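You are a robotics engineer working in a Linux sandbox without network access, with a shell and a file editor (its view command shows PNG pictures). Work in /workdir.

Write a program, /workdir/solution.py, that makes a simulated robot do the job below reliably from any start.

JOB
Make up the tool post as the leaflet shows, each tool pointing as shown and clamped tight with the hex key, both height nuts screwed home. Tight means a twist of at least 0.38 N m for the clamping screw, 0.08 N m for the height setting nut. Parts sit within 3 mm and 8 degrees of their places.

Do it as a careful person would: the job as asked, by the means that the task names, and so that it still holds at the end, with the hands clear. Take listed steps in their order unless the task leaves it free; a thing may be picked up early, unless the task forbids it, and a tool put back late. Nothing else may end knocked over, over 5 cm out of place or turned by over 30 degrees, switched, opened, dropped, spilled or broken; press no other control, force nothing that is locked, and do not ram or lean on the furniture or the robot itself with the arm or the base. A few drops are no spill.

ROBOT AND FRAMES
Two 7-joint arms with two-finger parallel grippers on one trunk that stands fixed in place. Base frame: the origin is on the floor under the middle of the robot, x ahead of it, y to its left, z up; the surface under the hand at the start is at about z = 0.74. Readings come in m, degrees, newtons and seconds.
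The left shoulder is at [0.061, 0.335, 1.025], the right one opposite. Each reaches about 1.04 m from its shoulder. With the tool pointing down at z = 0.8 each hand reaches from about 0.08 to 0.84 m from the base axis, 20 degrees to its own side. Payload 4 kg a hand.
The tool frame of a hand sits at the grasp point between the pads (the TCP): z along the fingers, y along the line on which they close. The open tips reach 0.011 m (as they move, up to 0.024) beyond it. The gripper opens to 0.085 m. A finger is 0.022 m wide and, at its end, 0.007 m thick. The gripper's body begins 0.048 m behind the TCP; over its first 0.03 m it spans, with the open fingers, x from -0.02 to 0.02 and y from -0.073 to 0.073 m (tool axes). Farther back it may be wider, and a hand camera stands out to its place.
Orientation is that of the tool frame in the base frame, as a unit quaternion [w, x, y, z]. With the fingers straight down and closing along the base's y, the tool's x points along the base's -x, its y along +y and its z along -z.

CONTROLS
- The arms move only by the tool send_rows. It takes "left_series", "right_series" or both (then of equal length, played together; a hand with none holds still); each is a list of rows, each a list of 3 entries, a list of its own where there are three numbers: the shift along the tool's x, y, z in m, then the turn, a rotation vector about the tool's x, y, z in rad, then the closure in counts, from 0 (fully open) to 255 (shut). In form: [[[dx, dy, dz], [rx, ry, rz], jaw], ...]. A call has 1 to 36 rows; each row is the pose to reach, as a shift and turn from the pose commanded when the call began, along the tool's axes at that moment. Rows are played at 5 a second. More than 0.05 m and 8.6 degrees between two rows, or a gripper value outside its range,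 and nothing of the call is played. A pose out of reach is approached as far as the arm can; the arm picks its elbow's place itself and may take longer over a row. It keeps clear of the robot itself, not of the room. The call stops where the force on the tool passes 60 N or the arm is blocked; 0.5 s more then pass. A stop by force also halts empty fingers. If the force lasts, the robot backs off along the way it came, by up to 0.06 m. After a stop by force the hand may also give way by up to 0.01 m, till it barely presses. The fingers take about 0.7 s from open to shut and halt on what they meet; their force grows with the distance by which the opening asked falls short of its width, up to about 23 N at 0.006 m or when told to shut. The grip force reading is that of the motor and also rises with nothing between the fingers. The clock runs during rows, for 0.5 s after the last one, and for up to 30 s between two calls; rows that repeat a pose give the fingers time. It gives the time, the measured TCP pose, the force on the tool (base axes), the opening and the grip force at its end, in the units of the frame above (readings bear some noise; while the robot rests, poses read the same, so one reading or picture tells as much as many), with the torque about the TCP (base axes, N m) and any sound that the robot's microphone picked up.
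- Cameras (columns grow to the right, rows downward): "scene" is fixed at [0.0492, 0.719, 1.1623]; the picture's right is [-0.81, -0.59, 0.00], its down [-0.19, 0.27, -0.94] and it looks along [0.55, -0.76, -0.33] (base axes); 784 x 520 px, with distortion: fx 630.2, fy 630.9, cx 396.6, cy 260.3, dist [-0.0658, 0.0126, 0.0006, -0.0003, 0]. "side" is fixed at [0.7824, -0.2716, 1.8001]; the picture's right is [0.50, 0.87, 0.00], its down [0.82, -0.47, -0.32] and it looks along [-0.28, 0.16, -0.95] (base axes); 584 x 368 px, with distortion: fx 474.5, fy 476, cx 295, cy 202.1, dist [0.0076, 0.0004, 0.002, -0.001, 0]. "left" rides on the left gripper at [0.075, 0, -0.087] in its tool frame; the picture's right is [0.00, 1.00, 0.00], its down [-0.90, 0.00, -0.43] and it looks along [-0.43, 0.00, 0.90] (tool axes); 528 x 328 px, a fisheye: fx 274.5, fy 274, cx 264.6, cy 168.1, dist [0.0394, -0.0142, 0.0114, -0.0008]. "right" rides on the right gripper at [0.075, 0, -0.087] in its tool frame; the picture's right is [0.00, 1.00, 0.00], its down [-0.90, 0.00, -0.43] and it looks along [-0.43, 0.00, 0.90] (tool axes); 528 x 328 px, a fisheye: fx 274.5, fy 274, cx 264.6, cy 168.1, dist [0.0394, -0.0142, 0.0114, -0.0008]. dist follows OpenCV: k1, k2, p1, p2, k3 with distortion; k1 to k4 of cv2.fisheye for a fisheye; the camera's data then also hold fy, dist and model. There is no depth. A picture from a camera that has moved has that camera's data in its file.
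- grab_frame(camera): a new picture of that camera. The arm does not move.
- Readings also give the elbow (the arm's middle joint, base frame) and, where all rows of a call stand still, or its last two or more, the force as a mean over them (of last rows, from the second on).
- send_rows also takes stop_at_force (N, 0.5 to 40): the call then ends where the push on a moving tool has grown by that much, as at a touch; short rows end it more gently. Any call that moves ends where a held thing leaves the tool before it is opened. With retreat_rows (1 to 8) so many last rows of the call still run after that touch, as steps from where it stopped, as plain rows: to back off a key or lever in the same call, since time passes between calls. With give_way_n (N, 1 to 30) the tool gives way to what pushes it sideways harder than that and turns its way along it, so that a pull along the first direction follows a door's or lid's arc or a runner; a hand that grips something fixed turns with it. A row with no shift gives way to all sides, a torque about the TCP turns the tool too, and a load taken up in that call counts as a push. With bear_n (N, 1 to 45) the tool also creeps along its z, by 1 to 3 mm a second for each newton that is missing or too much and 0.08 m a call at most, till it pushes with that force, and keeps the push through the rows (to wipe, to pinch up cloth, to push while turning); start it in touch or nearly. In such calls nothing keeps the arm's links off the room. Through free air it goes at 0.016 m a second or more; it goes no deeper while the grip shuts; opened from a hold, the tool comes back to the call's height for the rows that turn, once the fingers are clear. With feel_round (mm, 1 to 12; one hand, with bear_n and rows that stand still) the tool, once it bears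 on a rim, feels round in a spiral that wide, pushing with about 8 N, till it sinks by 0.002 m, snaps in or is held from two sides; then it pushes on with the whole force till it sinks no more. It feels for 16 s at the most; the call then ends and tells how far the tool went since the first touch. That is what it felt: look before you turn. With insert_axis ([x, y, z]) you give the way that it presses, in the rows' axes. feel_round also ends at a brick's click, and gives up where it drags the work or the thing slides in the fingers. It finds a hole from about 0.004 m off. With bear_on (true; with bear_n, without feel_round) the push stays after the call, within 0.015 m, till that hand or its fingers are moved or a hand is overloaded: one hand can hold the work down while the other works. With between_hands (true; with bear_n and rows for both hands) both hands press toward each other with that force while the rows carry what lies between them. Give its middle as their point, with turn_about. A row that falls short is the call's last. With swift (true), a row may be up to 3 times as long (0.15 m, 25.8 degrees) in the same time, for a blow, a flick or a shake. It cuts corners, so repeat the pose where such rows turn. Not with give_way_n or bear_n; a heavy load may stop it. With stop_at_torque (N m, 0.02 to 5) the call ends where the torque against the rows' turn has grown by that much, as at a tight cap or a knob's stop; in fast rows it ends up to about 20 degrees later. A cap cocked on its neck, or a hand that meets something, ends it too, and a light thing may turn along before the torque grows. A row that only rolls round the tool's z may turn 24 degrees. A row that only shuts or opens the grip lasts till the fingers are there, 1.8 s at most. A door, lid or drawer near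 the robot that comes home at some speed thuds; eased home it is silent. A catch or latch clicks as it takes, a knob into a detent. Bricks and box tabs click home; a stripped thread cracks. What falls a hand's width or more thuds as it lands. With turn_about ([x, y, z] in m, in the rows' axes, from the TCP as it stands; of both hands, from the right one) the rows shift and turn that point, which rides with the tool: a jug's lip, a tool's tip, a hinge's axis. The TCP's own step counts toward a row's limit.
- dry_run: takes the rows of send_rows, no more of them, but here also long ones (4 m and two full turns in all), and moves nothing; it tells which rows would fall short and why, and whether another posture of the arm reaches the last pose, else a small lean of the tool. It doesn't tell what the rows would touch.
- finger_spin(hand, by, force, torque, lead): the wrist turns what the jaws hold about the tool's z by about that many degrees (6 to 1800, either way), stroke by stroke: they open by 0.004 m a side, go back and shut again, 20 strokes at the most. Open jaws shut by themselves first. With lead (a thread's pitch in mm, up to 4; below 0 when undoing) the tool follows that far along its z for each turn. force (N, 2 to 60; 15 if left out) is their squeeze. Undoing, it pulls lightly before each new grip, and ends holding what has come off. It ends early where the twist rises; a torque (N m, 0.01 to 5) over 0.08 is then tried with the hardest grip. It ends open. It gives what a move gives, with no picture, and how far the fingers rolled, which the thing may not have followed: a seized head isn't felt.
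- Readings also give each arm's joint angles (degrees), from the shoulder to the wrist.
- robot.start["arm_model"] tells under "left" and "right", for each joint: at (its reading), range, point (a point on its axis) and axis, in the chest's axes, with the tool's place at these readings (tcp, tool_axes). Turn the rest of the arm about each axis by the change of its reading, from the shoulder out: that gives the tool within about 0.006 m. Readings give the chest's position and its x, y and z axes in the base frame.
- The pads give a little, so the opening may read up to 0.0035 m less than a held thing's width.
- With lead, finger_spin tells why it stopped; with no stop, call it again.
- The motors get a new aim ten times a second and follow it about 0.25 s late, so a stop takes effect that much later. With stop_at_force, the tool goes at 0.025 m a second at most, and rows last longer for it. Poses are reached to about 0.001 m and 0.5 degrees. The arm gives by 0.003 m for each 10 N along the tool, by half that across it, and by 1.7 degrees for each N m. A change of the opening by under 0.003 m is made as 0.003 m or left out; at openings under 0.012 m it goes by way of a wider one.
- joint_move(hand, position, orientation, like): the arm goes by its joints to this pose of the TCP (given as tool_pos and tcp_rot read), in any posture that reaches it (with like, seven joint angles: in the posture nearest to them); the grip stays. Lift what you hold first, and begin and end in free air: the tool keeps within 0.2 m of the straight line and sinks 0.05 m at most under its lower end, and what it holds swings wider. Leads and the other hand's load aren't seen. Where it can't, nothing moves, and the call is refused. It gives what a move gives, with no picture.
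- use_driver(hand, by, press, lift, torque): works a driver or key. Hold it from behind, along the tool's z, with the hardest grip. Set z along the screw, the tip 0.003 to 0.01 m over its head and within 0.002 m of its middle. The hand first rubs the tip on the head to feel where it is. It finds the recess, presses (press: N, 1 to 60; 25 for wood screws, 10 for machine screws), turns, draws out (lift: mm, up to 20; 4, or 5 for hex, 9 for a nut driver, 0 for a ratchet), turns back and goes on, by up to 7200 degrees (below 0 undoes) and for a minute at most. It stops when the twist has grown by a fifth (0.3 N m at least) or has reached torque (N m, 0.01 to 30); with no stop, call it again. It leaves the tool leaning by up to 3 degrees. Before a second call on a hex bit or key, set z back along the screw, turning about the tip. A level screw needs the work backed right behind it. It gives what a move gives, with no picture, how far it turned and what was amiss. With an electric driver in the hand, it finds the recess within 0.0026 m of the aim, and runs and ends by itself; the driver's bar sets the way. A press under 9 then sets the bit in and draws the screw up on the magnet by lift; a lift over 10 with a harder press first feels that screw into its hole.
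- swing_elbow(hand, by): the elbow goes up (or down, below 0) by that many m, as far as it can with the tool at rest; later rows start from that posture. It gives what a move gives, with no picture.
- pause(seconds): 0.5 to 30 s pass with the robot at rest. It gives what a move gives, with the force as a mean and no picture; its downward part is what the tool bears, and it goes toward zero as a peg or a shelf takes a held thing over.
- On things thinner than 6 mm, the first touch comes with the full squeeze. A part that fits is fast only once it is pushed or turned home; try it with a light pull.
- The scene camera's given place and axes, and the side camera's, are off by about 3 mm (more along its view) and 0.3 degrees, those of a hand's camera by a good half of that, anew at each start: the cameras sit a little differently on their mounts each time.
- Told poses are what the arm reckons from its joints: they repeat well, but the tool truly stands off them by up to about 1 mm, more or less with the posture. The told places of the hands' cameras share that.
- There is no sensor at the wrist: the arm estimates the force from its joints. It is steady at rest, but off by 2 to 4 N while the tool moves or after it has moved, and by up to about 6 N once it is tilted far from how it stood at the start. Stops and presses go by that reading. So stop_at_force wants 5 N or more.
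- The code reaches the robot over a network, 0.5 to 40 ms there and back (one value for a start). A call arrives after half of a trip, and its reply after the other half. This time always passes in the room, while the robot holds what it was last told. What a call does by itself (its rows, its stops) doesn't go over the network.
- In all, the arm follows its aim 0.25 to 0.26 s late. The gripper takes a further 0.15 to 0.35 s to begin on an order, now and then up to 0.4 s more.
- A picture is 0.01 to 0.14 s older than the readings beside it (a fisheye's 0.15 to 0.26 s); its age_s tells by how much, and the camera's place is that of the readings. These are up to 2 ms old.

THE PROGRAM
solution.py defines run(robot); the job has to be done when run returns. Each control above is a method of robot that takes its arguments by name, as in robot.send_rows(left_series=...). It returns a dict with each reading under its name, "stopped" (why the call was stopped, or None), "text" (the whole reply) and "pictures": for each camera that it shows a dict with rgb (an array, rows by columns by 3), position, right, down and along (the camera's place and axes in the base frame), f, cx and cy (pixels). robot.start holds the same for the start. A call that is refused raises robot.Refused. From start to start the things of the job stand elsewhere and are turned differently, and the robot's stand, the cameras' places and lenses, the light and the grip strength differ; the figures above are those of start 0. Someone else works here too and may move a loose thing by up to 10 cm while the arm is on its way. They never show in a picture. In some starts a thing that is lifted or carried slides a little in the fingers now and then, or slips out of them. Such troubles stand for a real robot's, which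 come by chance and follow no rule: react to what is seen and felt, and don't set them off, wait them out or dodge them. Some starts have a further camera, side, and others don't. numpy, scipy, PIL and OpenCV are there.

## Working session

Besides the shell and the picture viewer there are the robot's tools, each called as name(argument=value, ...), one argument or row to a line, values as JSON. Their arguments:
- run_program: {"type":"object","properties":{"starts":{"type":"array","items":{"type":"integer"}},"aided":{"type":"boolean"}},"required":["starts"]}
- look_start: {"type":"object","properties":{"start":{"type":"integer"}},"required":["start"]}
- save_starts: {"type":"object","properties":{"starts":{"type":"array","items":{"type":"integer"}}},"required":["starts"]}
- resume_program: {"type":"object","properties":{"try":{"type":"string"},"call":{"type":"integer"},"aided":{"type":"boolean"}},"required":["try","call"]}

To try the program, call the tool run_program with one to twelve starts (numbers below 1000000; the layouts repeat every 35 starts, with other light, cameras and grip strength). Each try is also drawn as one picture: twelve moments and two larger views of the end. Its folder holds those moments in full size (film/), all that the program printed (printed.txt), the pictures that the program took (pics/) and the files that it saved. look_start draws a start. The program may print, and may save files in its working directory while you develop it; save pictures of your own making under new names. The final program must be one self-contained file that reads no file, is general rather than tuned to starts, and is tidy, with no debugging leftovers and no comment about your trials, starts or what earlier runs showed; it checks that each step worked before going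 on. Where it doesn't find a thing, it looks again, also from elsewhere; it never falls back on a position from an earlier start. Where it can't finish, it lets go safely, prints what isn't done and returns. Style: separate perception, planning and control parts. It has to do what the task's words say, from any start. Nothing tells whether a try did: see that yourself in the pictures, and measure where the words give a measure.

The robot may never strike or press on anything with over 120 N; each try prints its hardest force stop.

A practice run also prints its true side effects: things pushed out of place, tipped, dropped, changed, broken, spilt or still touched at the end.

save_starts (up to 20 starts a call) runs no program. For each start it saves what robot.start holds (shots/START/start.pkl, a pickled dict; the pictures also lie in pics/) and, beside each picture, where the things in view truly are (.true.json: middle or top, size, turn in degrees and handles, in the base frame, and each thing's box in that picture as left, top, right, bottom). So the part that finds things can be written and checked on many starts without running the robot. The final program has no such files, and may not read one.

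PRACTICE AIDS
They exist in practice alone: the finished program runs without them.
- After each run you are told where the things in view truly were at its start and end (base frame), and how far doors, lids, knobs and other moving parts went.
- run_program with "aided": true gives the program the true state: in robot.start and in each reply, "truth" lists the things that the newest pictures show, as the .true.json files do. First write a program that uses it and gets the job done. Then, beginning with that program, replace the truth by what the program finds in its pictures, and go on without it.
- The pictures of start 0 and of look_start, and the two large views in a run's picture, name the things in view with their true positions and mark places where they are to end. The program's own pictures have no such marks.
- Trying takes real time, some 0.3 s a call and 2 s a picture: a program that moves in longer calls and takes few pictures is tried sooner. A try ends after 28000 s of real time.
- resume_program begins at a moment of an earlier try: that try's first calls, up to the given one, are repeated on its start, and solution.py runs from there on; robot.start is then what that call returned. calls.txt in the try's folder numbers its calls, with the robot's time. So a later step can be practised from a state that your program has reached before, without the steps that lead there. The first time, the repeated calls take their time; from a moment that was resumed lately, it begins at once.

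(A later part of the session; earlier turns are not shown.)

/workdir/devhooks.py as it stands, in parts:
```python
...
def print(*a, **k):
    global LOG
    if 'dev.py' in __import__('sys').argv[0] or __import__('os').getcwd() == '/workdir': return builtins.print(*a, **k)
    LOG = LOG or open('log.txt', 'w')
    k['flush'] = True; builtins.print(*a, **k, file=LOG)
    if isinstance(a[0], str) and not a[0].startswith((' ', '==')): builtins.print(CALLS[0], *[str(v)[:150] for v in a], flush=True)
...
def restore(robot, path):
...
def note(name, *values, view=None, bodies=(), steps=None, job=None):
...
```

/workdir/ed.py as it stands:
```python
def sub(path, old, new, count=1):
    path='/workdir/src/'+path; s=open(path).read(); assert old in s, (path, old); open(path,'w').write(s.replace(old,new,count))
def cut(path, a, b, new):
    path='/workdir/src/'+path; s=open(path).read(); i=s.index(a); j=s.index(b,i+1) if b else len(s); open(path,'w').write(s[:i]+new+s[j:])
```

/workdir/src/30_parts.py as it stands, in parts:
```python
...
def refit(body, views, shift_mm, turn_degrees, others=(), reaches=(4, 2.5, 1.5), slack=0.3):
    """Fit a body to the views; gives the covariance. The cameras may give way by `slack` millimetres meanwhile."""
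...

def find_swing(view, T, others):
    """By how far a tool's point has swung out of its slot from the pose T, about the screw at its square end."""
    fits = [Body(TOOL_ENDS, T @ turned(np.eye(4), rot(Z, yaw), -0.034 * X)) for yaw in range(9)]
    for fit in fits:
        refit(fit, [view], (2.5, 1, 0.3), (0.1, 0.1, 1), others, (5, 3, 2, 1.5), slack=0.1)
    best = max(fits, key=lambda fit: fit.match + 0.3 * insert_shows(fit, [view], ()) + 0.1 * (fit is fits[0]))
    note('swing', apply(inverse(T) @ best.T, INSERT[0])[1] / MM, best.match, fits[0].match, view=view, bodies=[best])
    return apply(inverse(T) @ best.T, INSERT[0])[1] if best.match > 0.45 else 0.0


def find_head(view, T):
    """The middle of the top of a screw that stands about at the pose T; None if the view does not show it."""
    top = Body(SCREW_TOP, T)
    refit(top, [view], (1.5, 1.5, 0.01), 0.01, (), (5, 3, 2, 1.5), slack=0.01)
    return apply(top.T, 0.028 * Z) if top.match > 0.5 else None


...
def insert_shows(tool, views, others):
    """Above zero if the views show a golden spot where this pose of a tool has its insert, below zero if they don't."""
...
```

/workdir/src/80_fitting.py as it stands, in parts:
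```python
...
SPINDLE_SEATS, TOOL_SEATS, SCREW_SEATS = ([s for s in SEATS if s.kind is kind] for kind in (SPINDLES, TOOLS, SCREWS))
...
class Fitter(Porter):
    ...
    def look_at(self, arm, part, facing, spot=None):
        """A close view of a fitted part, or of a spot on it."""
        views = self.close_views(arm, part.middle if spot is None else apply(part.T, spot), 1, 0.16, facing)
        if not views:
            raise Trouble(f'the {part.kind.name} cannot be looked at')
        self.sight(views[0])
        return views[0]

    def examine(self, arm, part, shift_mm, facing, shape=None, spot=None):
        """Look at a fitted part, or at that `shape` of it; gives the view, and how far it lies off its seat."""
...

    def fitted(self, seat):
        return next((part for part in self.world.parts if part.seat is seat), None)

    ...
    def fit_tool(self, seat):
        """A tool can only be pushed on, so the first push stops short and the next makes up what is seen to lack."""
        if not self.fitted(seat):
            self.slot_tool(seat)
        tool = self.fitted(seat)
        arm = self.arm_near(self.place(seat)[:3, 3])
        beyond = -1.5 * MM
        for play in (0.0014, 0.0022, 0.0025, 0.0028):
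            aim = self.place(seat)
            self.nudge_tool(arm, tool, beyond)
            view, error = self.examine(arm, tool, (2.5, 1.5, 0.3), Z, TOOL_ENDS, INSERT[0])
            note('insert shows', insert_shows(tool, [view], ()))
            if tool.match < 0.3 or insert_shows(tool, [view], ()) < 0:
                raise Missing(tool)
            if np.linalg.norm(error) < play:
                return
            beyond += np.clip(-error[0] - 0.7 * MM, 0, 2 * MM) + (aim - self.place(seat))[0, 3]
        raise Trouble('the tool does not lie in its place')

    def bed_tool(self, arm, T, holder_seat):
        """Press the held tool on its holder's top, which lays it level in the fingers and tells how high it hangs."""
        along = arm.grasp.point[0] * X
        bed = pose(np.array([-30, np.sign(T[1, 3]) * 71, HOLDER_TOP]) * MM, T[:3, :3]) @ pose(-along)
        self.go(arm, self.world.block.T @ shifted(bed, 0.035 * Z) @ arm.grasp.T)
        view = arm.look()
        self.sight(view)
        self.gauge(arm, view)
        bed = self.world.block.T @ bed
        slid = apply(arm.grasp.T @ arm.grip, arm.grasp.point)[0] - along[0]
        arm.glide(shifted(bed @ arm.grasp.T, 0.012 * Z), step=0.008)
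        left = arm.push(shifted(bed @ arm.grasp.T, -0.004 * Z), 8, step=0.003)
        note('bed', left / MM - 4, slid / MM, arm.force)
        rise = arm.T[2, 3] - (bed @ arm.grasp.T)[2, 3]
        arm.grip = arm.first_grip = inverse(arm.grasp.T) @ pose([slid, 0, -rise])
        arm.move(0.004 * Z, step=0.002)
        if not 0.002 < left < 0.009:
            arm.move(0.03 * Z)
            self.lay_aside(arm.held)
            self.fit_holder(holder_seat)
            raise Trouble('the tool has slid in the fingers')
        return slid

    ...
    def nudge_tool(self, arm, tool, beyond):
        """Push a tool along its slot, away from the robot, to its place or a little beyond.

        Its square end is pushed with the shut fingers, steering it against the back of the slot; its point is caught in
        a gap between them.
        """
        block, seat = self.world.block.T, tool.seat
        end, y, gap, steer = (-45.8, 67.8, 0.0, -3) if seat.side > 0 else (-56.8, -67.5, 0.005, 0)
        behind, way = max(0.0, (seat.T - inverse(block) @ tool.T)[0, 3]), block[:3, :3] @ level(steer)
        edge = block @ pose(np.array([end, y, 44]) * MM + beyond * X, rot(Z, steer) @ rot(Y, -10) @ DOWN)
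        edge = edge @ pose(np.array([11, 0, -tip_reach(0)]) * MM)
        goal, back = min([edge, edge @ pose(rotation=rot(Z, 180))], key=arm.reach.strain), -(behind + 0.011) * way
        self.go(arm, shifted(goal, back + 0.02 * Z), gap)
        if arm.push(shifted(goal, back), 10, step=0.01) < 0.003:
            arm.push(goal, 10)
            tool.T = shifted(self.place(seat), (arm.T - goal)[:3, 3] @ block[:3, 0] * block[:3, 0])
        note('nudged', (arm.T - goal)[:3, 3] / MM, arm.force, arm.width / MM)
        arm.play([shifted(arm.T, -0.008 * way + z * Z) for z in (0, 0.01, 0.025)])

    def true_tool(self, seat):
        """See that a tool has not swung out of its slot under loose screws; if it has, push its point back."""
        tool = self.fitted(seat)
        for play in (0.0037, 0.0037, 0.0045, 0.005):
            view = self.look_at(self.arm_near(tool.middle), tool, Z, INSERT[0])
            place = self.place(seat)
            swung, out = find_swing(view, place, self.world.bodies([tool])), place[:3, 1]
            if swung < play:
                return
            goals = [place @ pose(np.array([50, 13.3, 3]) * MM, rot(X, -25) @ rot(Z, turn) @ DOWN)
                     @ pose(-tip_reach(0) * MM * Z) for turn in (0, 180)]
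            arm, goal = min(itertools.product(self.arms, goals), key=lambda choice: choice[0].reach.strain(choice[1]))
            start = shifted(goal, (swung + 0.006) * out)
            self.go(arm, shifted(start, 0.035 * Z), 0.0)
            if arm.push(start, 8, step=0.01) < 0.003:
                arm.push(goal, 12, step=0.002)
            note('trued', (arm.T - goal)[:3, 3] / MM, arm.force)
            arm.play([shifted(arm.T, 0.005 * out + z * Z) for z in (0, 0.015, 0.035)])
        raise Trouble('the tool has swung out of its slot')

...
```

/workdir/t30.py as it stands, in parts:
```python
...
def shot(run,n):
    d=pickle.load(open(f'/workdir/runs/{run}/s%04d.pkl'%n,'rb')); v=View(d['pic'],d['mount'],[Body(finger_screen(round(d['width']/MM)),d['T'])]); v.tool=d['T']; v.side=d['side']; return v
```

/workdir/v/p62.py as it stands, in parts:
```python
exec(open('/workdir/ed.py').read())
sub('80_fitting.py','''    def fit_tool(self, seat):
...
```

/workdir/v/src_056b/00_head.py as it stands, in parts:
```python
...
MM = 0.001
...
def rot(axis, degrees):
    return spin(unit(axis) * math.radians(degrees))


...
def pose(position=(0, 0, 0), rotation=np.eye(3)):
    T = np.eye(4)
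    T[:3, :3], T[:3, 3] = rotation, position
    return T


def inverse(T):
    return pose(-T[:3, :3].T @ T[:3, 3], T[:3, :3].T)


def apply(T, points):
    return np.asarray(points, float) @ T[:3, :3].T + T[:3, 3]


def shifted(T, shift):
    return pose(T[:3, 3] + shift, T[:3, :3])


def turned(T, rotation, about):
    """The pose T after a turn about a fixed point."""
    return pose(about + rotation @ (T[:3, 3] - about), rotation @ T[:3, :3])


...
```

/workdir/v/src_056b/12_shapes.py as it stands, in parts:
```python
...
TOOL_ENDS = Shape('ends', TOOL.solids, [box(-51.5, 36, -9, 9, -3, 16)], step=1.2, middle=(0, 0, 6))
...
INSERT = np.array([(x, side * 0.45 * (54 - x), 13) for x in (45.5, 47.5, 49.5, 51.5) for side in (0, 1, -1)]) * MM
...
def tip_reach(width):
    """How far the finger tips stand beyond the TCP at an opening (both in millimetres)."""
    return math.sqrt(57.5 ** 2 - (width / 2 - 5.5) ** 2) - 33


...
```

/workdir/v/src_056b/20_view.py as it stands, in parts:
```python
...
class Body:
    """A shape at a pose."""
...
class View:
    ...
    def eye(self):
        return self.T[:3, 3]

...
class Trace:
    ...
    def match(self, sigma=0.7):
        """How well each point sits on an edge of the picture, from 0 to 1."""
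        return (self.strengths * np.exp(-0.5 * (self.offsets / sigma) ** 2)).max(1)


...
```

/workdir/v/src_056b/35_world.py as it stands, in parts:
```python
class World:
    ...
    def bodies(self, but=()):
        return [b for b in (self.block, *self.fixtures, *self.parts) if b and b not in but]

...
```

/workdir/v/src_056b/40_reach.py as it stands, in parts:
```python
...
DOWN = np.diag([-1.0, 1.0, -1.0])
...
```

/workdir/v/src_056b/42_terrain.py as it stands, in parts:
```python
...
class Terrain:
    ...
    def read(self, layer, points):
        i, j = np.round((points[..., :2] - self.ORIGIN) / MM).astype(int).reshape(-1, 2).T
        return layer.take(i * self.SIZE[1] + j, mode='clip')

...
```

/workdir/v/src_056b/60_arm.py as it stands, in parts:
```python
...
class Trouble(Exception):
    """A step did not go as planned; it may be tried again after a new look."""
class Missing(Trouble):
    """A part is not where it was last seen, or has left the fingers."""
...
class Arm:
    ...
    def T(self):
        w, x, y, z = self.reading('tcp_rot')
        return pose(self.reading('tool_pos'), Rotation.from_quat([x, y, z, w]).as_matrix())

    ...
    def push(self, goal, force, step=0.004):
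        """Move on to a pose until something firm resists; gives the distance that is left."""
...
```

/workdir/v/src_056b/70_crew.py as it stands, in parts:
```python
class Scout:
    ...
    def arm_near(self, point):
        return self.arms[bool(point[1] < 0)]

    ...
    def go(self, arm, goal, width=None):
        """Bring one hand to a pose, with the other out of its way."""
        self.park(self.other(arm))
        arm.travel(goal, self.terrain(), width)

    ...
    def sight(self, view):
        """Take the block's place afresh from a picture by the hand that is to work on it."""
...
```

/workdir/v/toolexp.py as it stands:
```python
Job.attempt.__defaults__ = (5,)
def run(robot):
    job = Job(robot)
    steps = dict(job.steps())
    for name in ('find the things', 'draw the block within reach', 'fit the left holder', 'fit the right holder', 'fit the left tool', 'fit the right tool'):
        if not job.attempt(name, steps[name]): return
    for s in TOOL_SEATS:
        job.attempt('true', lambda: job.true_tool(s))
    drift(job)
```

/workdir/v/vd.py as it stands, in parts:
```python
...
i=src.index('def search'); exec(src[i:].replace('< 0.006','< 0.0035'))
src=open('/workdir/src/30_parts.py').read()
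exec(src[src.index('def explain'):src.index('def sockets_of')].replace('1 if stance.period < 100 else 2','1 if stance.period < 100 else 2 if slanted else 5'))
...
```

```bash
cd /workdir; sed -n 8,30p src/12_shapes.py; sed -n 50,70p runs/060_start9/log.txt | cut -c1-220; for r in runs/060_start*; do echo == $r; grep -E " slot | bed |PLAN|plan" $r/log.txt | cut -c1-200| head -8; done; python3 t44.py 060_start9 237 256 289; ls runs/060_start9 | head -20
```

```text
    prism([(a * x, b * y) for a in BOTH for b in BOTH for x, y in ((60, 80), (55, 85))], 0, 14),
    box(-37.7, 37.7, -69.8, 69.8, 14, 30), box(-41.9, 41.9, -41.9, 41.9, 30, BLOCK_TOP), hexagon(14.8, BLOCK_TOP, 83),
    *[prism([(-16.4, s * 41.9), (16.4, s * 41.9), (22.5, s * 50.9), (-22.5, s * 50.9)], 30, BLOCK_TOP) for s in BOTH]],
    [*[Round(15, 56, BLOCK_TOP, 0, s * 21) for s in BOTH],
     *[box(-8.3, 8.3, s * 30, s * 50.9, 45.7, 62.3) for s in BOTH]], step=3, skin_step=4)

# The block with room for a part that has dropped on it.
ABOVE_BLOCK = Shape('above', [box(-45, 45, -78, 78, 0, 120)], step=50, skin_step=50)

# The holder: the groove is at -x, the slot for the tool at +x.
STUD_X, HOLE_X, HOLE_Y, SLOT_FLOOR = -4, 8.5, 26, 8.7
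HOLDER = Shape('holder', [
    box(-8.4, 0, -42, 42, 0, HOLDER_HEIGHT), box(0, 17.5, -42, 42, 0, SLOT_FLOOR),
    box(0, 17.5, -42, 42, 23.7, HOLDER_HEIGHT), Round(7.3, HOLDER_HEIGHT, 55, STUD_X),
    *[prism([(-17.5, s * 17.6), (-8.4, s * 23.5), (-8.4, s * 42), (-17.5, s * 42)], 0, HOLDER_HEIGHT) for s in BOTH]],
    [Round(8.5, 30, HOLDER_HEIGHT, HOLE_X, s * HOLE_Y) for s in BOTH], step=2)

# The tool: its point is at +x, with the gold insert on top. Its ends are what stands out of its holder.
TOOL = Shape('tool', [box(-54, 43.7, -5.9, 5.9, 0, 12), prism([(43.7, -5.9), (43.7, 5.9), (52.5, 0)], 0, 12),
                      prism([(43.7, -4.9), (43.7, 4.9), (54, 0)], 12, 13)], step=2, middle=(0, 0, 6))
TOOL_ENDS = Shape('ends', TOOL.solids, [box(-51.5, 36, -9, 9, -3, 16)], step=1.2, middle=(0, 0, 6))
TOOL_TIPS = Shape('tips', TOOL.solids, [box(-50, 41, -9, 9, -3, 16)], step=1.2, middle=(0, 0, 6))
INSERT = np.array([(x, side * 0.45 * (54 - x), 13) for x in (45.5, 47.5, 49.5, 51.5) for side in (0, 1, -1)]) * MM
   201 hover [0.19 0.21 0.14] 0.79 TRUE [-0.79 -2.61 -0.11] yaw -33.0 -123 tilt 9 9.7 
   203 took 12.1 11.8 28.0 1.37 
   205 gauge [ 0.13  0.98 -0.26] [-0.14 -0.66 -0.06] 0.67 TRUE [-1.24 -2.06 -1.05] yaw -33.0 -123 tilt 9 9.2 
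   205 plan tool put l g1 tilt0 @[ 0.51 -0.03  0.74] | pick r g5 tilt0 | place r g5 tilt0
   209 gauge [-0.69 -0.13 -0.25] [0.54 0.04 0.21] 0.6 TRUE [ 2.4  -0.12 -1.2 ] yaw 30.0 -60 tilt 1 0.5 
   214 plan tool pick r g5 tilt0 | place r g5 tilt0
   224 inspect tool [0.14 1.44 0.04] 0.82 TRUE [ 2.41 -1.95 -0.52] yaw 31.0 -59 tilt 0 0.2 
   224 plan tool pick r g5 tilt0 | place r g5 tilt0
   228 hover [ 0.37 -0.21  0.08] 0.74 TRUE [ 2.23 -1.63 -0.55] yaw 31.0 -59 tilt 0 0.2 
   230 took 12.1 11.8 28.9 0.57 
   232 gauge [-0.52  0.52 -0.61] [ 0.03  0.89 -0.14] 0.8 TRUE [ 2.79 -1.58 -0.4 ] yaw 31.0 -59 tilt 0 0.9 
   232 plan tool place r g5 tilt0
   236 block [ 0.1 -0.7 -0. ] 0.63 
   236 gauge [ 0.21 -0.88  0.31] [-0.04 -0.46  0.6 ] 0.72 TRUE [-0.56 -0.47 -0.54] yaw 90.0 0 tilt 0 0.5 
   239 bed 0.5 0.05 [-1.8 -0.8 11.5] 
   244 slot 0 0.41 [-28.33  66.99  40.43] 12.1 [0.5 0.6 0. ] 
   251 nudged [0.38 0.14 0.78] [-0.6 -0.3  0.2] 0.0 
   256 block [0.03 0.22 0.  ] 0.71 
   256 examine [ 2.4  -2.27  0.  ] 0.19 TRUE [-3.6   5.97  0.74] yaw 94.0 -1 tilt 0 0.4 
   256 insert shows -0.52 
fit the left tool: a tool is not where it should be
== runs/060_start105
   80 plan holder pick l g1 tilt0 | place l g1 tilt0
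   108 plan holder pick l g1 tilt0 | place l g1 tilt0
   114 plan holder pick l g1 tilt0 | place l g1 tilt0
   122 plan holder place l g1 tilt0
   143 plan holder pick l g1 tilt0 | place l g1 tilt0
   149 plan holder pick l g1 tilt0 | place l g1 tilt0
   156 plan holder place l g1 tilt0
   173 plan holder pick l g2 tilt15 | place l g2 tilt18
== runs/060_start12
   80 plan holder pick l g15 tilt17 | place l g15 tilt17
   88 plan holder pick l g15 tilt17 | place l g15 tilt17
   95 plan holder place l g15 tilt17
   115 plan holder pick r g0 tilt0 | place r g0 tilt0
   124 plan holder pick r g0 tilt0 | place r g0 tilt0
   131 plan holder place r g0 tilt0
   148 plan tool pick l g6 tilt5 | place l g6 tilt0
   157 plan tool pick l g6 tilt6 | place l g6 tilt0
== runs/060_start126
   108 plan holder pick l g1 tilt0 | place l g1 tilt0
   114 plan holder pick l g1 tilt0 | place l g1 tilt0
   121 plan holder place l g1 tilt0
   138 plan holder pick r g1 tilt0 | place r g1 tilt0
   148 plan holder pick r g1 tilt0 | place r g1 tilt0
   156 plan holder place r g1 tilt0
   177 plan tool pick l g5 tilt8 | place l g5 tilt0
   185 plan tool pick l g5 tilt8 | place l g5 tilt0
== runs/060_start3
   77 plan holder pick l g1 tilt0 | place l g1 tilt0
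   85 plan holder pick l g1 tilt0 | place l g1 tilt0
   92 plan holder place l g1 tilt0
   109 plan holder pick l g0 tilt0 | place l g0 tilt0
   139 plan holder pick l g2 tilt18 | place l g2 tilt18
   148 plan holder pick l g2 tilt18 | place l g2 tilt18
   156 plan holder place l g2 tilt18
   174 plan tool pick l g74 tilt0 | pass r g5 tilt25 @[ 0.51 -0.    0.94] | put r g5 tilt0 @[0.53 0.18 0.74] | pick l g5 tilt0 | place l g5 tilt0
== runs/060_start30
   80 plan holder pick r g1 tilt10 | place r g1 tilt0
   86 plan holder pick r g1 tilt11 | place r g1 tilt0
   93 plan holder place r g1 tilt0
   113 plan holder pick r g0 tilt0 | place r g0 tilt0
   122 plan holder pick r g0 tilt0 | place r g0 tilt0
   129 plan holder place r g0 tilt0
   146 plan tool pick l g6 tilt1 | place l g6 tilt0
   156 plan tool pick l g6 tilt0 | place l g6 tilt0
== runs/060_start9
   76 plan tool pick r g14 tilt6 | place r g14 tilt0
   83 plan tool pick r g1 tilt5 | place r g1 tilt0
   91 plan tool place r g1 tilt0
   119 plan holder pick l g5 tilt17 | place l g5 tilt18
   127 plan holder pick l g5 tilt17 | place l g5 tilt18
   135 plan holder place l g5 tilt18
   156 plan holder pick r g16 tilt18 | place r g16 tilt17
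   163 plan holder pick r g16 tilt17 | place r g16 tilt17
c0000.state
c0076.state
c0119.state
c0156.state
c0189.state
c0257.state
c0290.state
c0394.state
c0497.state
calls.txt
film
film.png
log.txt
o0083_inspect.jpg
o0087_hover.jpg
o0091_gauge.jpg
o0095_gauge.jpg
o0127_inspect.jpg
o0131_hover.jpg
o0135_gauge.jpg
```

View /workdir/v/a.png

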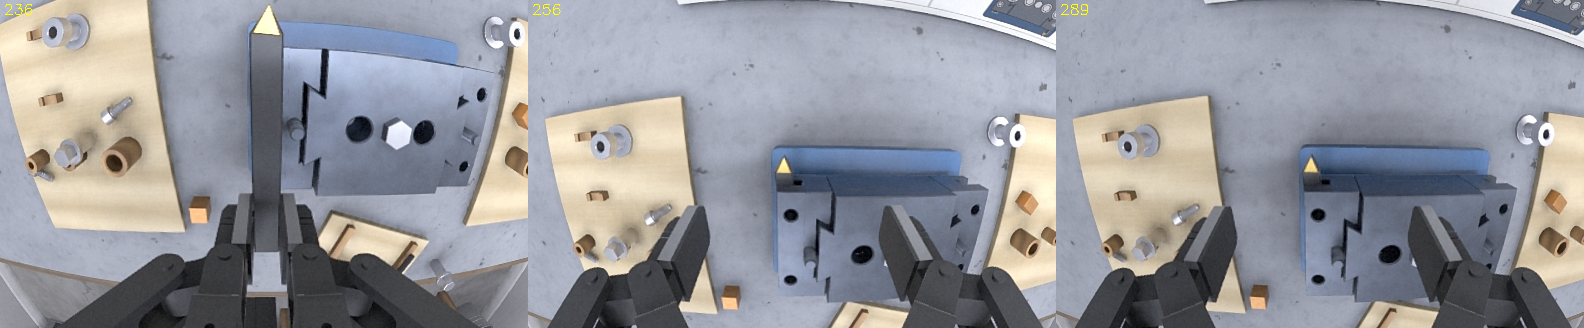

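```bash
cd /workdir; cp -r src v/src_060; cat > e1.py <<'EOF'
exec(open('/workdir/ed.py').read())
cut('src/30_parts.py', 'def find_swing(', 'def find_head(', '''def find_slotted_tool(view, T, others):
    """The tool that lies about at the pose T, or whose point has swung out from there."""
    fits = [Body(TOOL_ENDS, T @ turned(np.eye(4), rot(Z, yaw), -0.034 * X)) for yaw in range(9)]
    for fit in fits:
        refit(fit, [view], (2.5, 1, 0.3), (0.1, 0.1, 1), others, (5, 3, 2, 1.5), slack=0.1)
    return max(fits, key=lambda fit: fit.match + 0.3 * insert_shows(fit, [view], ()) + 0.1 * (fit is fits[0]))


''')
EOF
cat ed.py; grep -n "true_tool\|find_swing\|examine(" src/*.py; cat t30.py | head -40; grep -n "def note" -A32 v/dev*.py dev*.py 2>/dev/null | head -70
```

```text
def sub(path, old, new, count=1):
    path='/workdir/src/'+path; s=open(path).read(); assert old in s, (path, old); open(path,'w').write(s.replace(old,new,count))
def cut(path, a, b, new):
    path='/workdir/src/'+path; s=open(path).read(); i=s.index(a); j=s.index(b,i+1) if b else len(s); open(path,'w').write(s[:i]+new+s[j:])
src/30_parts.py:193:def find_swing(view, T, others):
src/80_fitting.py:91:    def examine(self, arm, part, shift_mm, facing, shape=None, spot=None):
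src/80_fitting.py:132:        view, _ = self.examine(arm, plunger, 0.3, out)
src/80_fitting.py:148:        view, _ = self.examine(arm, spindle, 1, Z)
src/80_fitting.py:205:            view, error = self.examine(arm, tool, (2.5, 1.5, 0.3), Z, TOOL_ENDS, INSERT[0])
src/80_fitting.py:287:    def true_tool(self, seat):
src/80_fitting.py:293:            swung, out = find_swing(view, place, self.world.bodies([tool])), place[:3, 1]
src/84_key.py:63:                self.true_tool(slot)
exec(open('/workdir/dev.py').read())
true_things=truth
exec(open('/workdir/devhooks.py').read())
def shot(run,n):
    d=pickle.load(open(f'/workdir/runs/{run}/s%04d.pkl'%n,'rb')); v=View(d['pic'],d['mount'],[Body(finger_screen(round(d['width']/MM)),d['T'])]); v.tool=d['T']; v.side=d['side']; return v
devhooks.py:98:def note(name, *values, view=None, bodies=(), steps=None, job=None):
devhooks.py-99-    if job:
devhooks.py-100-        drift(job)
devhooks.py-101-        print('==', CALLS[0], *values, 't', job.arms[0].readings['t'], 'wall', round(time.time() - T0), 'cpu', round(time.process_time()), flush=True)
devhooks.py-102-        steps = vars(job).pop('steps', None)
devhooks.py-103-        if values[0] in dict(job.steps()): save(job, 'c%04d' % CALLS[0], values[0])
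devhooks.py-104-        if steps: job.steps = steps
devhooks.py-105-        return
devhooks.py-106-    if view is not None and getattr(view, 'truth', None) and name != 'block':
devhooks.py-107-        b = bodies[0]; c = apply(b.T, b.shape.corners); c = (c.min(0) + c.max(0)) / 2
devhooks.py-108-        ts = [t for t in view.truth if {'ends': 'tool'}.get(b.shape.name, b.shape.name) in t['name'] and ('holder' in t['name']) == (b.shape.name == 'holder') and 'board' not in t['name']]
devhooks.py-109-        if ts:
devhooks.py-110-            t = min(ts, key=lambda t: np.linalg.norm(t['centre'] - c))
devhooks.py-111-            values = (*values, 'TRUE', (t['centre'] - c) / MM, 'yaw', t['yaw'], round(heading(b.T[:3, 0])), 'tilt', t['tilt'], round(angle(b.T[:3, 2], Z), 1))
devhooks.py-112-    print('  ', CALLS[0], name, *[round(float(v), 2) if isinstance(v, (float, np.floating)) else v for v in values], desc(steps) if steps else '', flush=True)
devhooks.py-113-    if view is not None: show(view, bodies, name)
devhooks.py-114-def truth(arm, name, radius=0.12):
devhooks.py-115-    r = arm.robot.grab_frame(camera=arm.side); CALLS[0] += 1
devhooks.py-116-    for t in r.get('truth') or []:
devhooks.py-117-        if name in t['name'] and np.linalg.norm(np.array(t['centre'][:2]) - arm.T[:2, 3]) < radius: print('   truth', t['name'], t['centre'], t['yaw'], t['tilt'])
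devhooks.py-118-def nearest(w, kind, xy):
devhooks.py-119-    return min((p for p in w.parts if p.kind is kind), key=lambda p: np.linalg.norm(p.middle[:2] - xy))
devhooks.py-120-def rel(crew, T): return (inverse(crew.world.block.T) @ T)[:3, 3] / MM
devhooks.py-121-def at(crew, x, y, z, yaw=0): return crew.world.block.T @ pose(np.array([x, y, z]) * MM, rot(Z, yaw))
devhooks.py-122-DRIFT = {}
devhooks.py-123-def drift(job, label=''):
devhooks.py-124-    if job.world.home is None or 'truth' not in job.robot.start: return
devhooks.py-125-    seen = job.robot.grab_frame(camera='scene').get('truth') or []; CALLS[0] += 1
devhooks.py-126-    block = [t for t in seen if 'block' in t['name']]
devhooks.py-127-    if not block: return
devhooks.py-128-    B = pose([*block[0]['centre'][:2], BENCH], job.world.block.T[:3, :3]); out = []
devhooks.py-129-    now = {'block': np.r_[(B - job.world.home)[:3, 3] / MM, block[0]['yaw']]}
devhooks.py-130-    for part in job.world.parts:
```

```bash
cd /workdir; cat > e1.py <<'EOF'
exec(open('/workdir/ed.py').read())
cut('30_parts.py', 'def find_swing(', 'def find_head(', '''def find_slotted_tool(view, T, others):
    """The tool that lies about at the pose T, or whose point has swung out from there."""
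    fits = [Body(TOOL_ENDS, T @ turned(np.eye(4), rot(Z, yaw), -0.034 * X)) for yaw in range(9)]
    for fit in fits:
        refit(fit, [view], (2.5, 1, 0.3), (0.1, 0.1, 1), others, (5, 3, 2, 1.5), slack=0.1)
    return max(fits, key=lambda fit: fit.match + 0.3 * insert_shows(fit, [view], ()) + 0.1 * (fit is fits[0]))


''')
cut('80_fitting.py', '    def examine(', '    def fitted(', '''    def examine(self, arm, part, shift_mm, facing):
        """Look at a fitted part, and see how well it matches its seat; gives the view."""
        view = self.look_at(arm, part, facing)
        refit(part, [view], shift_mm, 1, self.world.bodies([part]), (6, 4, 2.5, 1.5), slack=0.1)
        note('examine', part.match, view=view, bodies=[part, *self.world.bodies([part])])
        return view

''')
sub('80_fitting.py', "view, _ = self.examine(arm, plunger", "view = self.examine(arm, plunger")
sub('80_fitting.py', "view, _ = self.examine(arm, spindle", "view = self.examine(arm, spindle")
cut('80_fitting.py', "        beyond = -1.5 * MM\n", "    def bed_tool(", '''        beyond = -1.5 * MM
        for play in (0.002, 0.0023, 0.0026, 0.003):
            aim = self.place(seat)
            self.nudge_tool(arm, tool, beyond)
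            view, seen = self.true_tool(seat)
            note('insert shows', insert_shows(seen, [view], ()))
            if seen.match < 0.3 or insert_shows(seen, [view], ()) < 0:
                raise Missing(tool)
            tool.T, short = seen.T, (self.place(seat) - seen.T)[:3, 3] @ self.world.block.T[:3, 0]
            if abs(short) < play:
                return
            beyond += np.clip(short - MM, 0, 2 * MM) + (aim - self.place(seat))[0, 3]
        raise Trouble('the tool does not lie in its place')

''')
cut('80_fitting.py', "        Its square end is pushed with", "    def true_tool(", '''        Its square end is pushed with the shut fingers, turned to steer it against the back of the slot; its point is
        caught in a gap between them, and enters deeper the wider that is.
        """
        block, seat = self.world.block.T, tool.seat
        end, y, gap, steer = (-45.8, 67.8, 0.0, -3) if seat.side > 0 else (-56.8, -67.5, 0.005, 0)
        behind, way = max(0.0, (seat.T - inverse(block) @ tool.T)[0, 3]), block[:3, 0]
        edge = block @ pose(np.array([end, y, 44]) * MM + beyond * X, rot(Z, steer) @ rot(Y, -10) @ DOWN)
        edge = edge @ pose(np.array([11, 0, -tip_reach(0)]) * MM)
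        goal, back = min([edge, edge @ pose(rotation=rot(Z, 180))], key=arm.reach.strain), -(behind + 0.011) * way
        self.go(arm, shifted(goal, back + 0.02 * Z), gap)
        if gap:
            goal = shifted(goal, 0.85 * np.clip(arm.width - gap, -MM, MM) * way)
        if arm.push(shifted(goal, back), 10, step=0.01) < 0.003:
            arm.push(goal, 10)
            tool.T = shifted(self.place(seat), (arm.T - goal)[:3, 3] @ way * way)
        note('nudged', (arm.T - goal)[:3, 3] / MM, arm.force, arm.width / MM)
        arm.play([shifted(arm.T, -0.008 * way + z * Z) for z in (0, 0.01, 0.025)])

''')
cut('80_fitting.py', "    def true_tool(", "            goals = [place @ pose(np.array([50, 13.3", '''    def true_tool(self, seat):
        """Look at a tool, and push its point back if that has swung out of the slot; gives the view and what it shows."""
        tool = self.fitted(seat)
        for play in (0.0037, 0.0037, 0.0045, 0.005):
            view = self.look_at(self.arm_near(tool.middle), tool, Z, INSERT[0])
            place = self.place(seat)
            seen = find_slotted_tool(view, place, self.world.bodies([tool]))
            swung, out = apply(inverse(place) @ seen.T, INSERT[0])[1], place[:3, 1]
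            note('swing', swung / MM, (inverse(self.world.block.T) @ seen.T - seat.T)[:3, 3] / MM, seen.match, view=view, bodies=[seen])
            if seen.match < 0.45 or swung < play:
                return view, seen
''')
EOF
python3 e1.py; sed -n 40,75p src/84_key.py; sed -n 45,82p src/30_parts.py; sed -n 122,145p devhooks.py; ./build.sh dev v/toolexp.py; python3 lint.py
cat > t95.py <<'EOF'
exec(open('/workdir/t34.py').read())
import re
for run in sorted(glob.glob('runs/060_start*')):
    run=run[5:]
    st=sorted(glob.glob(f'runs/{run}/c*.state'))[-1][5:-6]
    job=restore(None,st); w=job.world
    for line in open(f'runs/{run}/log.txt'):
        m=re.match(r'\s+(\d+) examine (\[.*?\]) (\S+) TRUE.*yaw (\S+)',line)
        if not m: continue
        n=int(m[1]); v=shot(run,n); seat=TOOL_SEATS[0 if float(m[4])>0 else 1]
        job.sight(v); place=job.place(seat)
        tools=[p for p in w.parts if p.seat is seat]
        t0=time.process_time(); seen=find_slotted_tool(v,place,w.bodies(tools))
        print(run,n,seat.side,m[2],m[3],'->',np.round((inverse(w.block.T)@seen.T-seat.T)[:3,3]/MM,1),round(seen.match,2),round(insert_shows(seen,[v],()),1),'swing',round(apply(inverse(place)@seen.T,INSERT[0])[1]/MM,1),round(time.process_time()-t0,1),flush=True)
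EOF
timeout 200 python3 t95.py 2>&1 | grep -v " block " | tail -40
```

```text
        def at_home():
            return np.linalg.norm(apply(key.T - home, KEY.corners), axis=1).max() < 0.025

        if key not in self.loose() or not at_home():
            step = self.bring(key, Goal([home], resting_leads(KEYS)))
            self.put_down(step.arm, step.T)
        self.inspect(self.arm_near(key.middle), key)
        if not at_home():
            raise Trouble('the key does not lie in its place')

    def tighten(self, seat):
        """A screw falls to the arm nearer to the block if that one reaches it, so the key seldom changes hands.

        Where an arm keeps missing the socket, the other one takes over. A key that is in no hand may have fallen on a
        tool that is not yet clamped.
        """
        if not (self.fitted(seat) and self.fitted(seat).snug):
            if self.holding_key():
                self.return_key()
            self.fit_screw(seat)
        if not self.holding_key():
            for slot in TOOL_SEATS[seat.side < 0:]:
                self.true_tool(slot)
        arm = self.arm_near(self.world.home[:3, 3])
        if not all(self.can_drive(arm, s) for s in SCREW_SEATS if s.side == seat.side):
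            arm = self.arm_near(self.head(seat))
        if self.misses[arm] > self.misses[self.other(arm)] + 2 and self.can_drive(self.other(arm), seat):
            arm = self.other(arm)
        self.take_key(arm, seat)
        if not any(self.turn_key(arm, seat) > TIGHT for _ in range(3)):
            raise Trouble('the key did not get the screw tight')

    def turn_key(self, arm, seat):
        """Set the key in a screw, turn it by its long arm, and draw it out again; gives the twist that was felt."""
        key, axis = arm.held, self.engage(arm, seat)
KINDS = (HOLDERS, TOOLS, KEYS, NUTS, SPINDLES, PLUNGERS, SCREWS)
SMALL = KINDS[3:]


class Part(Body):
    def __init__(self, kind, T):
        super().__init__(kind.shape, T)
        self.kind = kind
        self.worth = 0.0    # ranks it among rival finds
        self.seat = None    # where on the block it has been fitted
        self.snug = False   # whether it has been run down its thread
        self.views = []     # close views of it as it lies now
        self.failures = collections.Counter()    # of the grasps that were tried on it


def best_views(views, body, count, others=()):
    """The views that show most of a body."""
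    some = body.shape.skin[::max(1, len(body.shape.skin) // 12)]
    points = apply(body.T, (body.shape.middle + some) / 2)
    worth = []
    for view in views:
        seen = view.contains(view.project(points))
        seen[seen] = ~view.hidden(points[seen], others)
        worth.append(seen.mean() / np.linalg.norm(view.eye - body.middle) ** 2)
    return [views[k] for k in np.argsort(worth)[::-1][:count] if worth[k] > 0.3 * max(worth)]


def refit(body, views, shift_mm, turn_degrees, others=(), reaches=(4, 2.5, 1.5), slack=0.3):
    """Fit a body to the views; gives the covariance. The cameras may give way by `slack` millimetres meanwhile."""
    moves = Freedom(pose(body.middle), shift_mm, turn_degrees)
    links = [Link(body, view, [moves], [Freedom(None, slack, slack / 10)], others) for view in views]
    spread = adjust(links, reaches)[:6, :6] if links else np.eye(6)
    body.match, body.evidence = agreement(body, views, others)
    for link in links:
        link.view.T = link.view_start
    return spread


DRIFT = {}
def drift(job, label=''):
    if job.world.home is None or 'truth' not in job.robot.start: return
    seen = job.robot.grab_frame(camera='scene').get('truth') or []; CALLS[0] += 1
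    block = [t for t in seen if 'block' in t['name']]
    if not block: return
    B = pose([*block[0]['centre'][:2], BENCH], job.world.block.T[:3, :3]); out = []
    now = {'block': np.r_[(B - job.world.home)[:3, 3] / MM, block[0]['yaw']]}
    for part in job.world.parts:
        seat = part.seat
        if not seat: continue
        c = apply(B @ seat.T, seat.kind.shape.corners); c = (c.min(0) + c.max(0)) / 2
        ts = [t for t in seen if seat.kind.name in t['name'] and ('holder' in t['name']) == (seat.kind is HOLDERS) and 'board' not in t['name']]
        t = min(ts, key=lambda t: np.linalg.norm(t['centre'] - c), default=None)
        if t is None or np.linalg.norm(t['centre'] - c) > 0.03: continue
        turn = 0 if seat.kind.round else (t['yaw'] - block[0]['yaw'] + 30) % 60 - 30 if seat.kind is SPINDLES else (t['yaw'] - block[0]['yaw'] + 45) % 90 - 45
        now[seat.name[4:]] = np.r_[(t['centre'] - c) @ B[:3, :3] / MM, turn]
        if k not in DRIFT or abs(v - DRIFT[k])[:3].max() > 0.7 or abs(v - DRIFT[k])[3] > 1.5:
            DRIFT[k] = v; out.append('%s %s' % (k, np.round(v, 1)))
    if out: print('  ', CALLS[0], 'DRIFT', label, '; '.join(out))
FORCE = False
3606 solution.py
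unused global os
unused global re
unused global SHOTS
unused global resume
unused global truth
unused global rel
unused attr __defaults__ 3598
unused attr number 3499
unused attr first 3540
unused local save persistent_id
UNDEFINED save P
unused local restore persistent_load
UNDEFINED restore U
[]
060_start105 256 1 [-2.15  0.13  0.04] 0.54 -> [-1.9  0.2  0. ] 0.52 1.0 swing -1.0 0.1
060_start105 266 1 [ 0.41 -0.26  0.02] 0.56 -> [ 0.8 -0.2  0. ] 0.55 1.0 swing -1.2 0.1
060_start105 307 -1 [-1.45 -0.99 -0.02] 0.7 -> [-1.4 -0.7 -0. ] 0.69 1.0 swing 0.2 0.1
060_start105 315 -1 [-0.78 -1.64 -0.02] 0.73 -> [-0.8 -1.2 -0. ] 0.72 1.0 swing 0.7 0.1
060_start12 189 1 [-1.72  2.93  0.07] 0.51 -> [-2.1  2.2  0.1] 0.49 1.0 swing 2.4 0.2
060_start12 199 1 [-1.09  2.53  0.06] 0.49 -> [-1.5  1.9  0.1] 0.48 1.0 swing 2.2 0.1
060_start12 209 1 [0.2  1.87 0.01] 0.5 -> [0.1 1.6 0. ] 0.49 1.0 swing 1.9 0.1
060_start12 248 -1 [-2.4  -1.08  0.01] 0.72 -> [-2.4 -0.8  0. ] 0.71 1.0 swing 0.1 0.1
060_start12 256 -1 [-1.47 -1.82 -0.  ] 0.7 -> [-1.5 -1.4 -0. ] 0.68 1.0 swing 1.0 0.1
060_start12 264 -1 [ 0.7  -1.47 -0.22] 0.7 -> [ 0.8 -1.2 -0.1] 0.68 1.0 swing 0.9 0.1
060_start126 217 1 [-0.84  2.68  0.04] 0.54 -> [-1.1  2.2  0. ] 0.51 1.0 swing 2.3 0.1
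060_start126 227 1 [-0.88  2.25  0.02] 0.57 -> [-1.2  1.9  0. ] 0.55 1.0 swing 2.3 0.1
060_start126 237 1 [-1.2   2.11  0.03] 0.59 -> [-1.4  1.8  0. ] 0.57 1.0 swing 2.3 0.1
060_start126 279 -1 [-2.35 -0.38  0.01] 0.71 -> [-2.4 -0.3  0. ] 0.7 1.0 swing -0.5 0.1
060_start126 287 -1 [ 0.07 -0.39 -0.01] 0.7 -> [ 0.  -0.3 -0. ] 0.74 1.0 swing -0.3 0.1
060_start3 257 1 [-1.17 -0.64  0.03] 0.63 -> [-1.4 -0.5  0. ] 0.62 1.0 swing -2.0 0.1
060_start3 299 -1 [-1.75 -1.69  0.05] 0.77 -> [-1.7 -1.5  0.1] 0.76 1.0 swing 1.4 0.1
060_start3 307 -1 [ 0.47 -1.18 -0.02] 0.75 -> [ 0.4 -0.9 -0. ] 0.75 1.0 swing 0.7 0.1
060_start30 187 1 [-1.03  0.06  0.01] 0.61 -> [-1.3 -0.   0. ] 0.61 1.0 swing -1.3 0.1
060_start30 254 -1 [ 0.77 -0.97 -0.01] 0.76 -> [ 0.8 -0.7 -0. ] 0.77 1.0 swing 0.7 0.1
060_start9 256 1 [ 2.4  -2.27  0.  ] 0.19 -> [-1.8  4.   0. ] 0.59 1.0 swing 6.7 0.1
060_start9 289 1 [ 1.28 -1.59 -0.  ] 0.12 -> [-1.8  4.1  0. ] 0.61 1.0 swing 6.6 0.1
060_start9 393 1 [ 2.64 -2.11  0.01] 0.21 -> [-1.7  4.3  0. ] 0.58 1.0 swing 6.5 0.1
060_start9 496 1 [ 2.42  3.12 -0.01] 0.19 -> [-1.9  4.1 -0. ] 0.7 1.0 swing 6.6 0.1
060_start9 599 1 [-0.06  0.29 -0.  ] 0.1 -> [-1.4  4.4 -0. ] 0.76 1.0 swing 6.6 0.1
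```

```bash
cd /workdir; grep -H "DRIFT.*tool" runs/060_start*/log.txt | cut -c1-200; cat > e2.py <<'EOF'
exec(open('/workdir/ed.py').read())
sub('80_fitting.py', "for play in (0.0037, 0.0037, 0.0045, 0.005):", "for play in (0.003, 0.0037, 0.0045, 0.005):")
EOF
python3 e2.py; ./build.sh dev v/toolexp.py
```

```text
runs/060_start105/log.txt:   267 DRIFT  right holder [0.3 0.9 0.2 0. ]; left tool [ 0.9 -0.3  0.6 -1. ]; left holder [-0.  -0.1  0.3  0. ]
runs/060_start105/log.txt:   316 DRIFT  right tool [0.1 0.2 0.6 1. ]
runs/060_start12/log.txt:   210 DRIFT  left tool [1.1 0.8 0.4 2. ]
runs/060_start12/log.txt:   265 DRIFT  right tool [1.8 0.4 0.6 1. ]
runs/060_start126/log.txt:   238 DRIFT  left tool [-0.3  0.7  0.5  2. ]
runs/060_start126/log.txt:   288 DRIFT  right tool [1.2 0.3 0.5 0. ]
runs/060_start3/log.txt:   258 DRIFT  left holder [ 0.1 -1.   0.3  0. ]; left tool [ 0.1 -1.3  0.5 -1. ]
runs/060_start3/log.txt:   308 DRIFT  right tool [1.5 0.3 0.7 1. ]
runs/060_start30/log.txt:   188 DRIFT  left tool [-0.  -0.2  0.4 -1. ]
runs/060_start30/log.txt:   255 DRIFT  right tool [2.  0.4 0.6 1. ]
runs/060_start30/log.txt:   267 DRIFT  left holder [-0.6  0.1  0.1  0. ]; right holder [0.7 0.1 0.3 0. ]; right tool [2.7 0.4 0.6 1. ]
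runs/060_start9/log.txt:   257 DRIFT  left holder [-0.4  0.   0.2  0. ]; left tool [-1.5  3.7  0.5  4. ]
3606 solution.py
```

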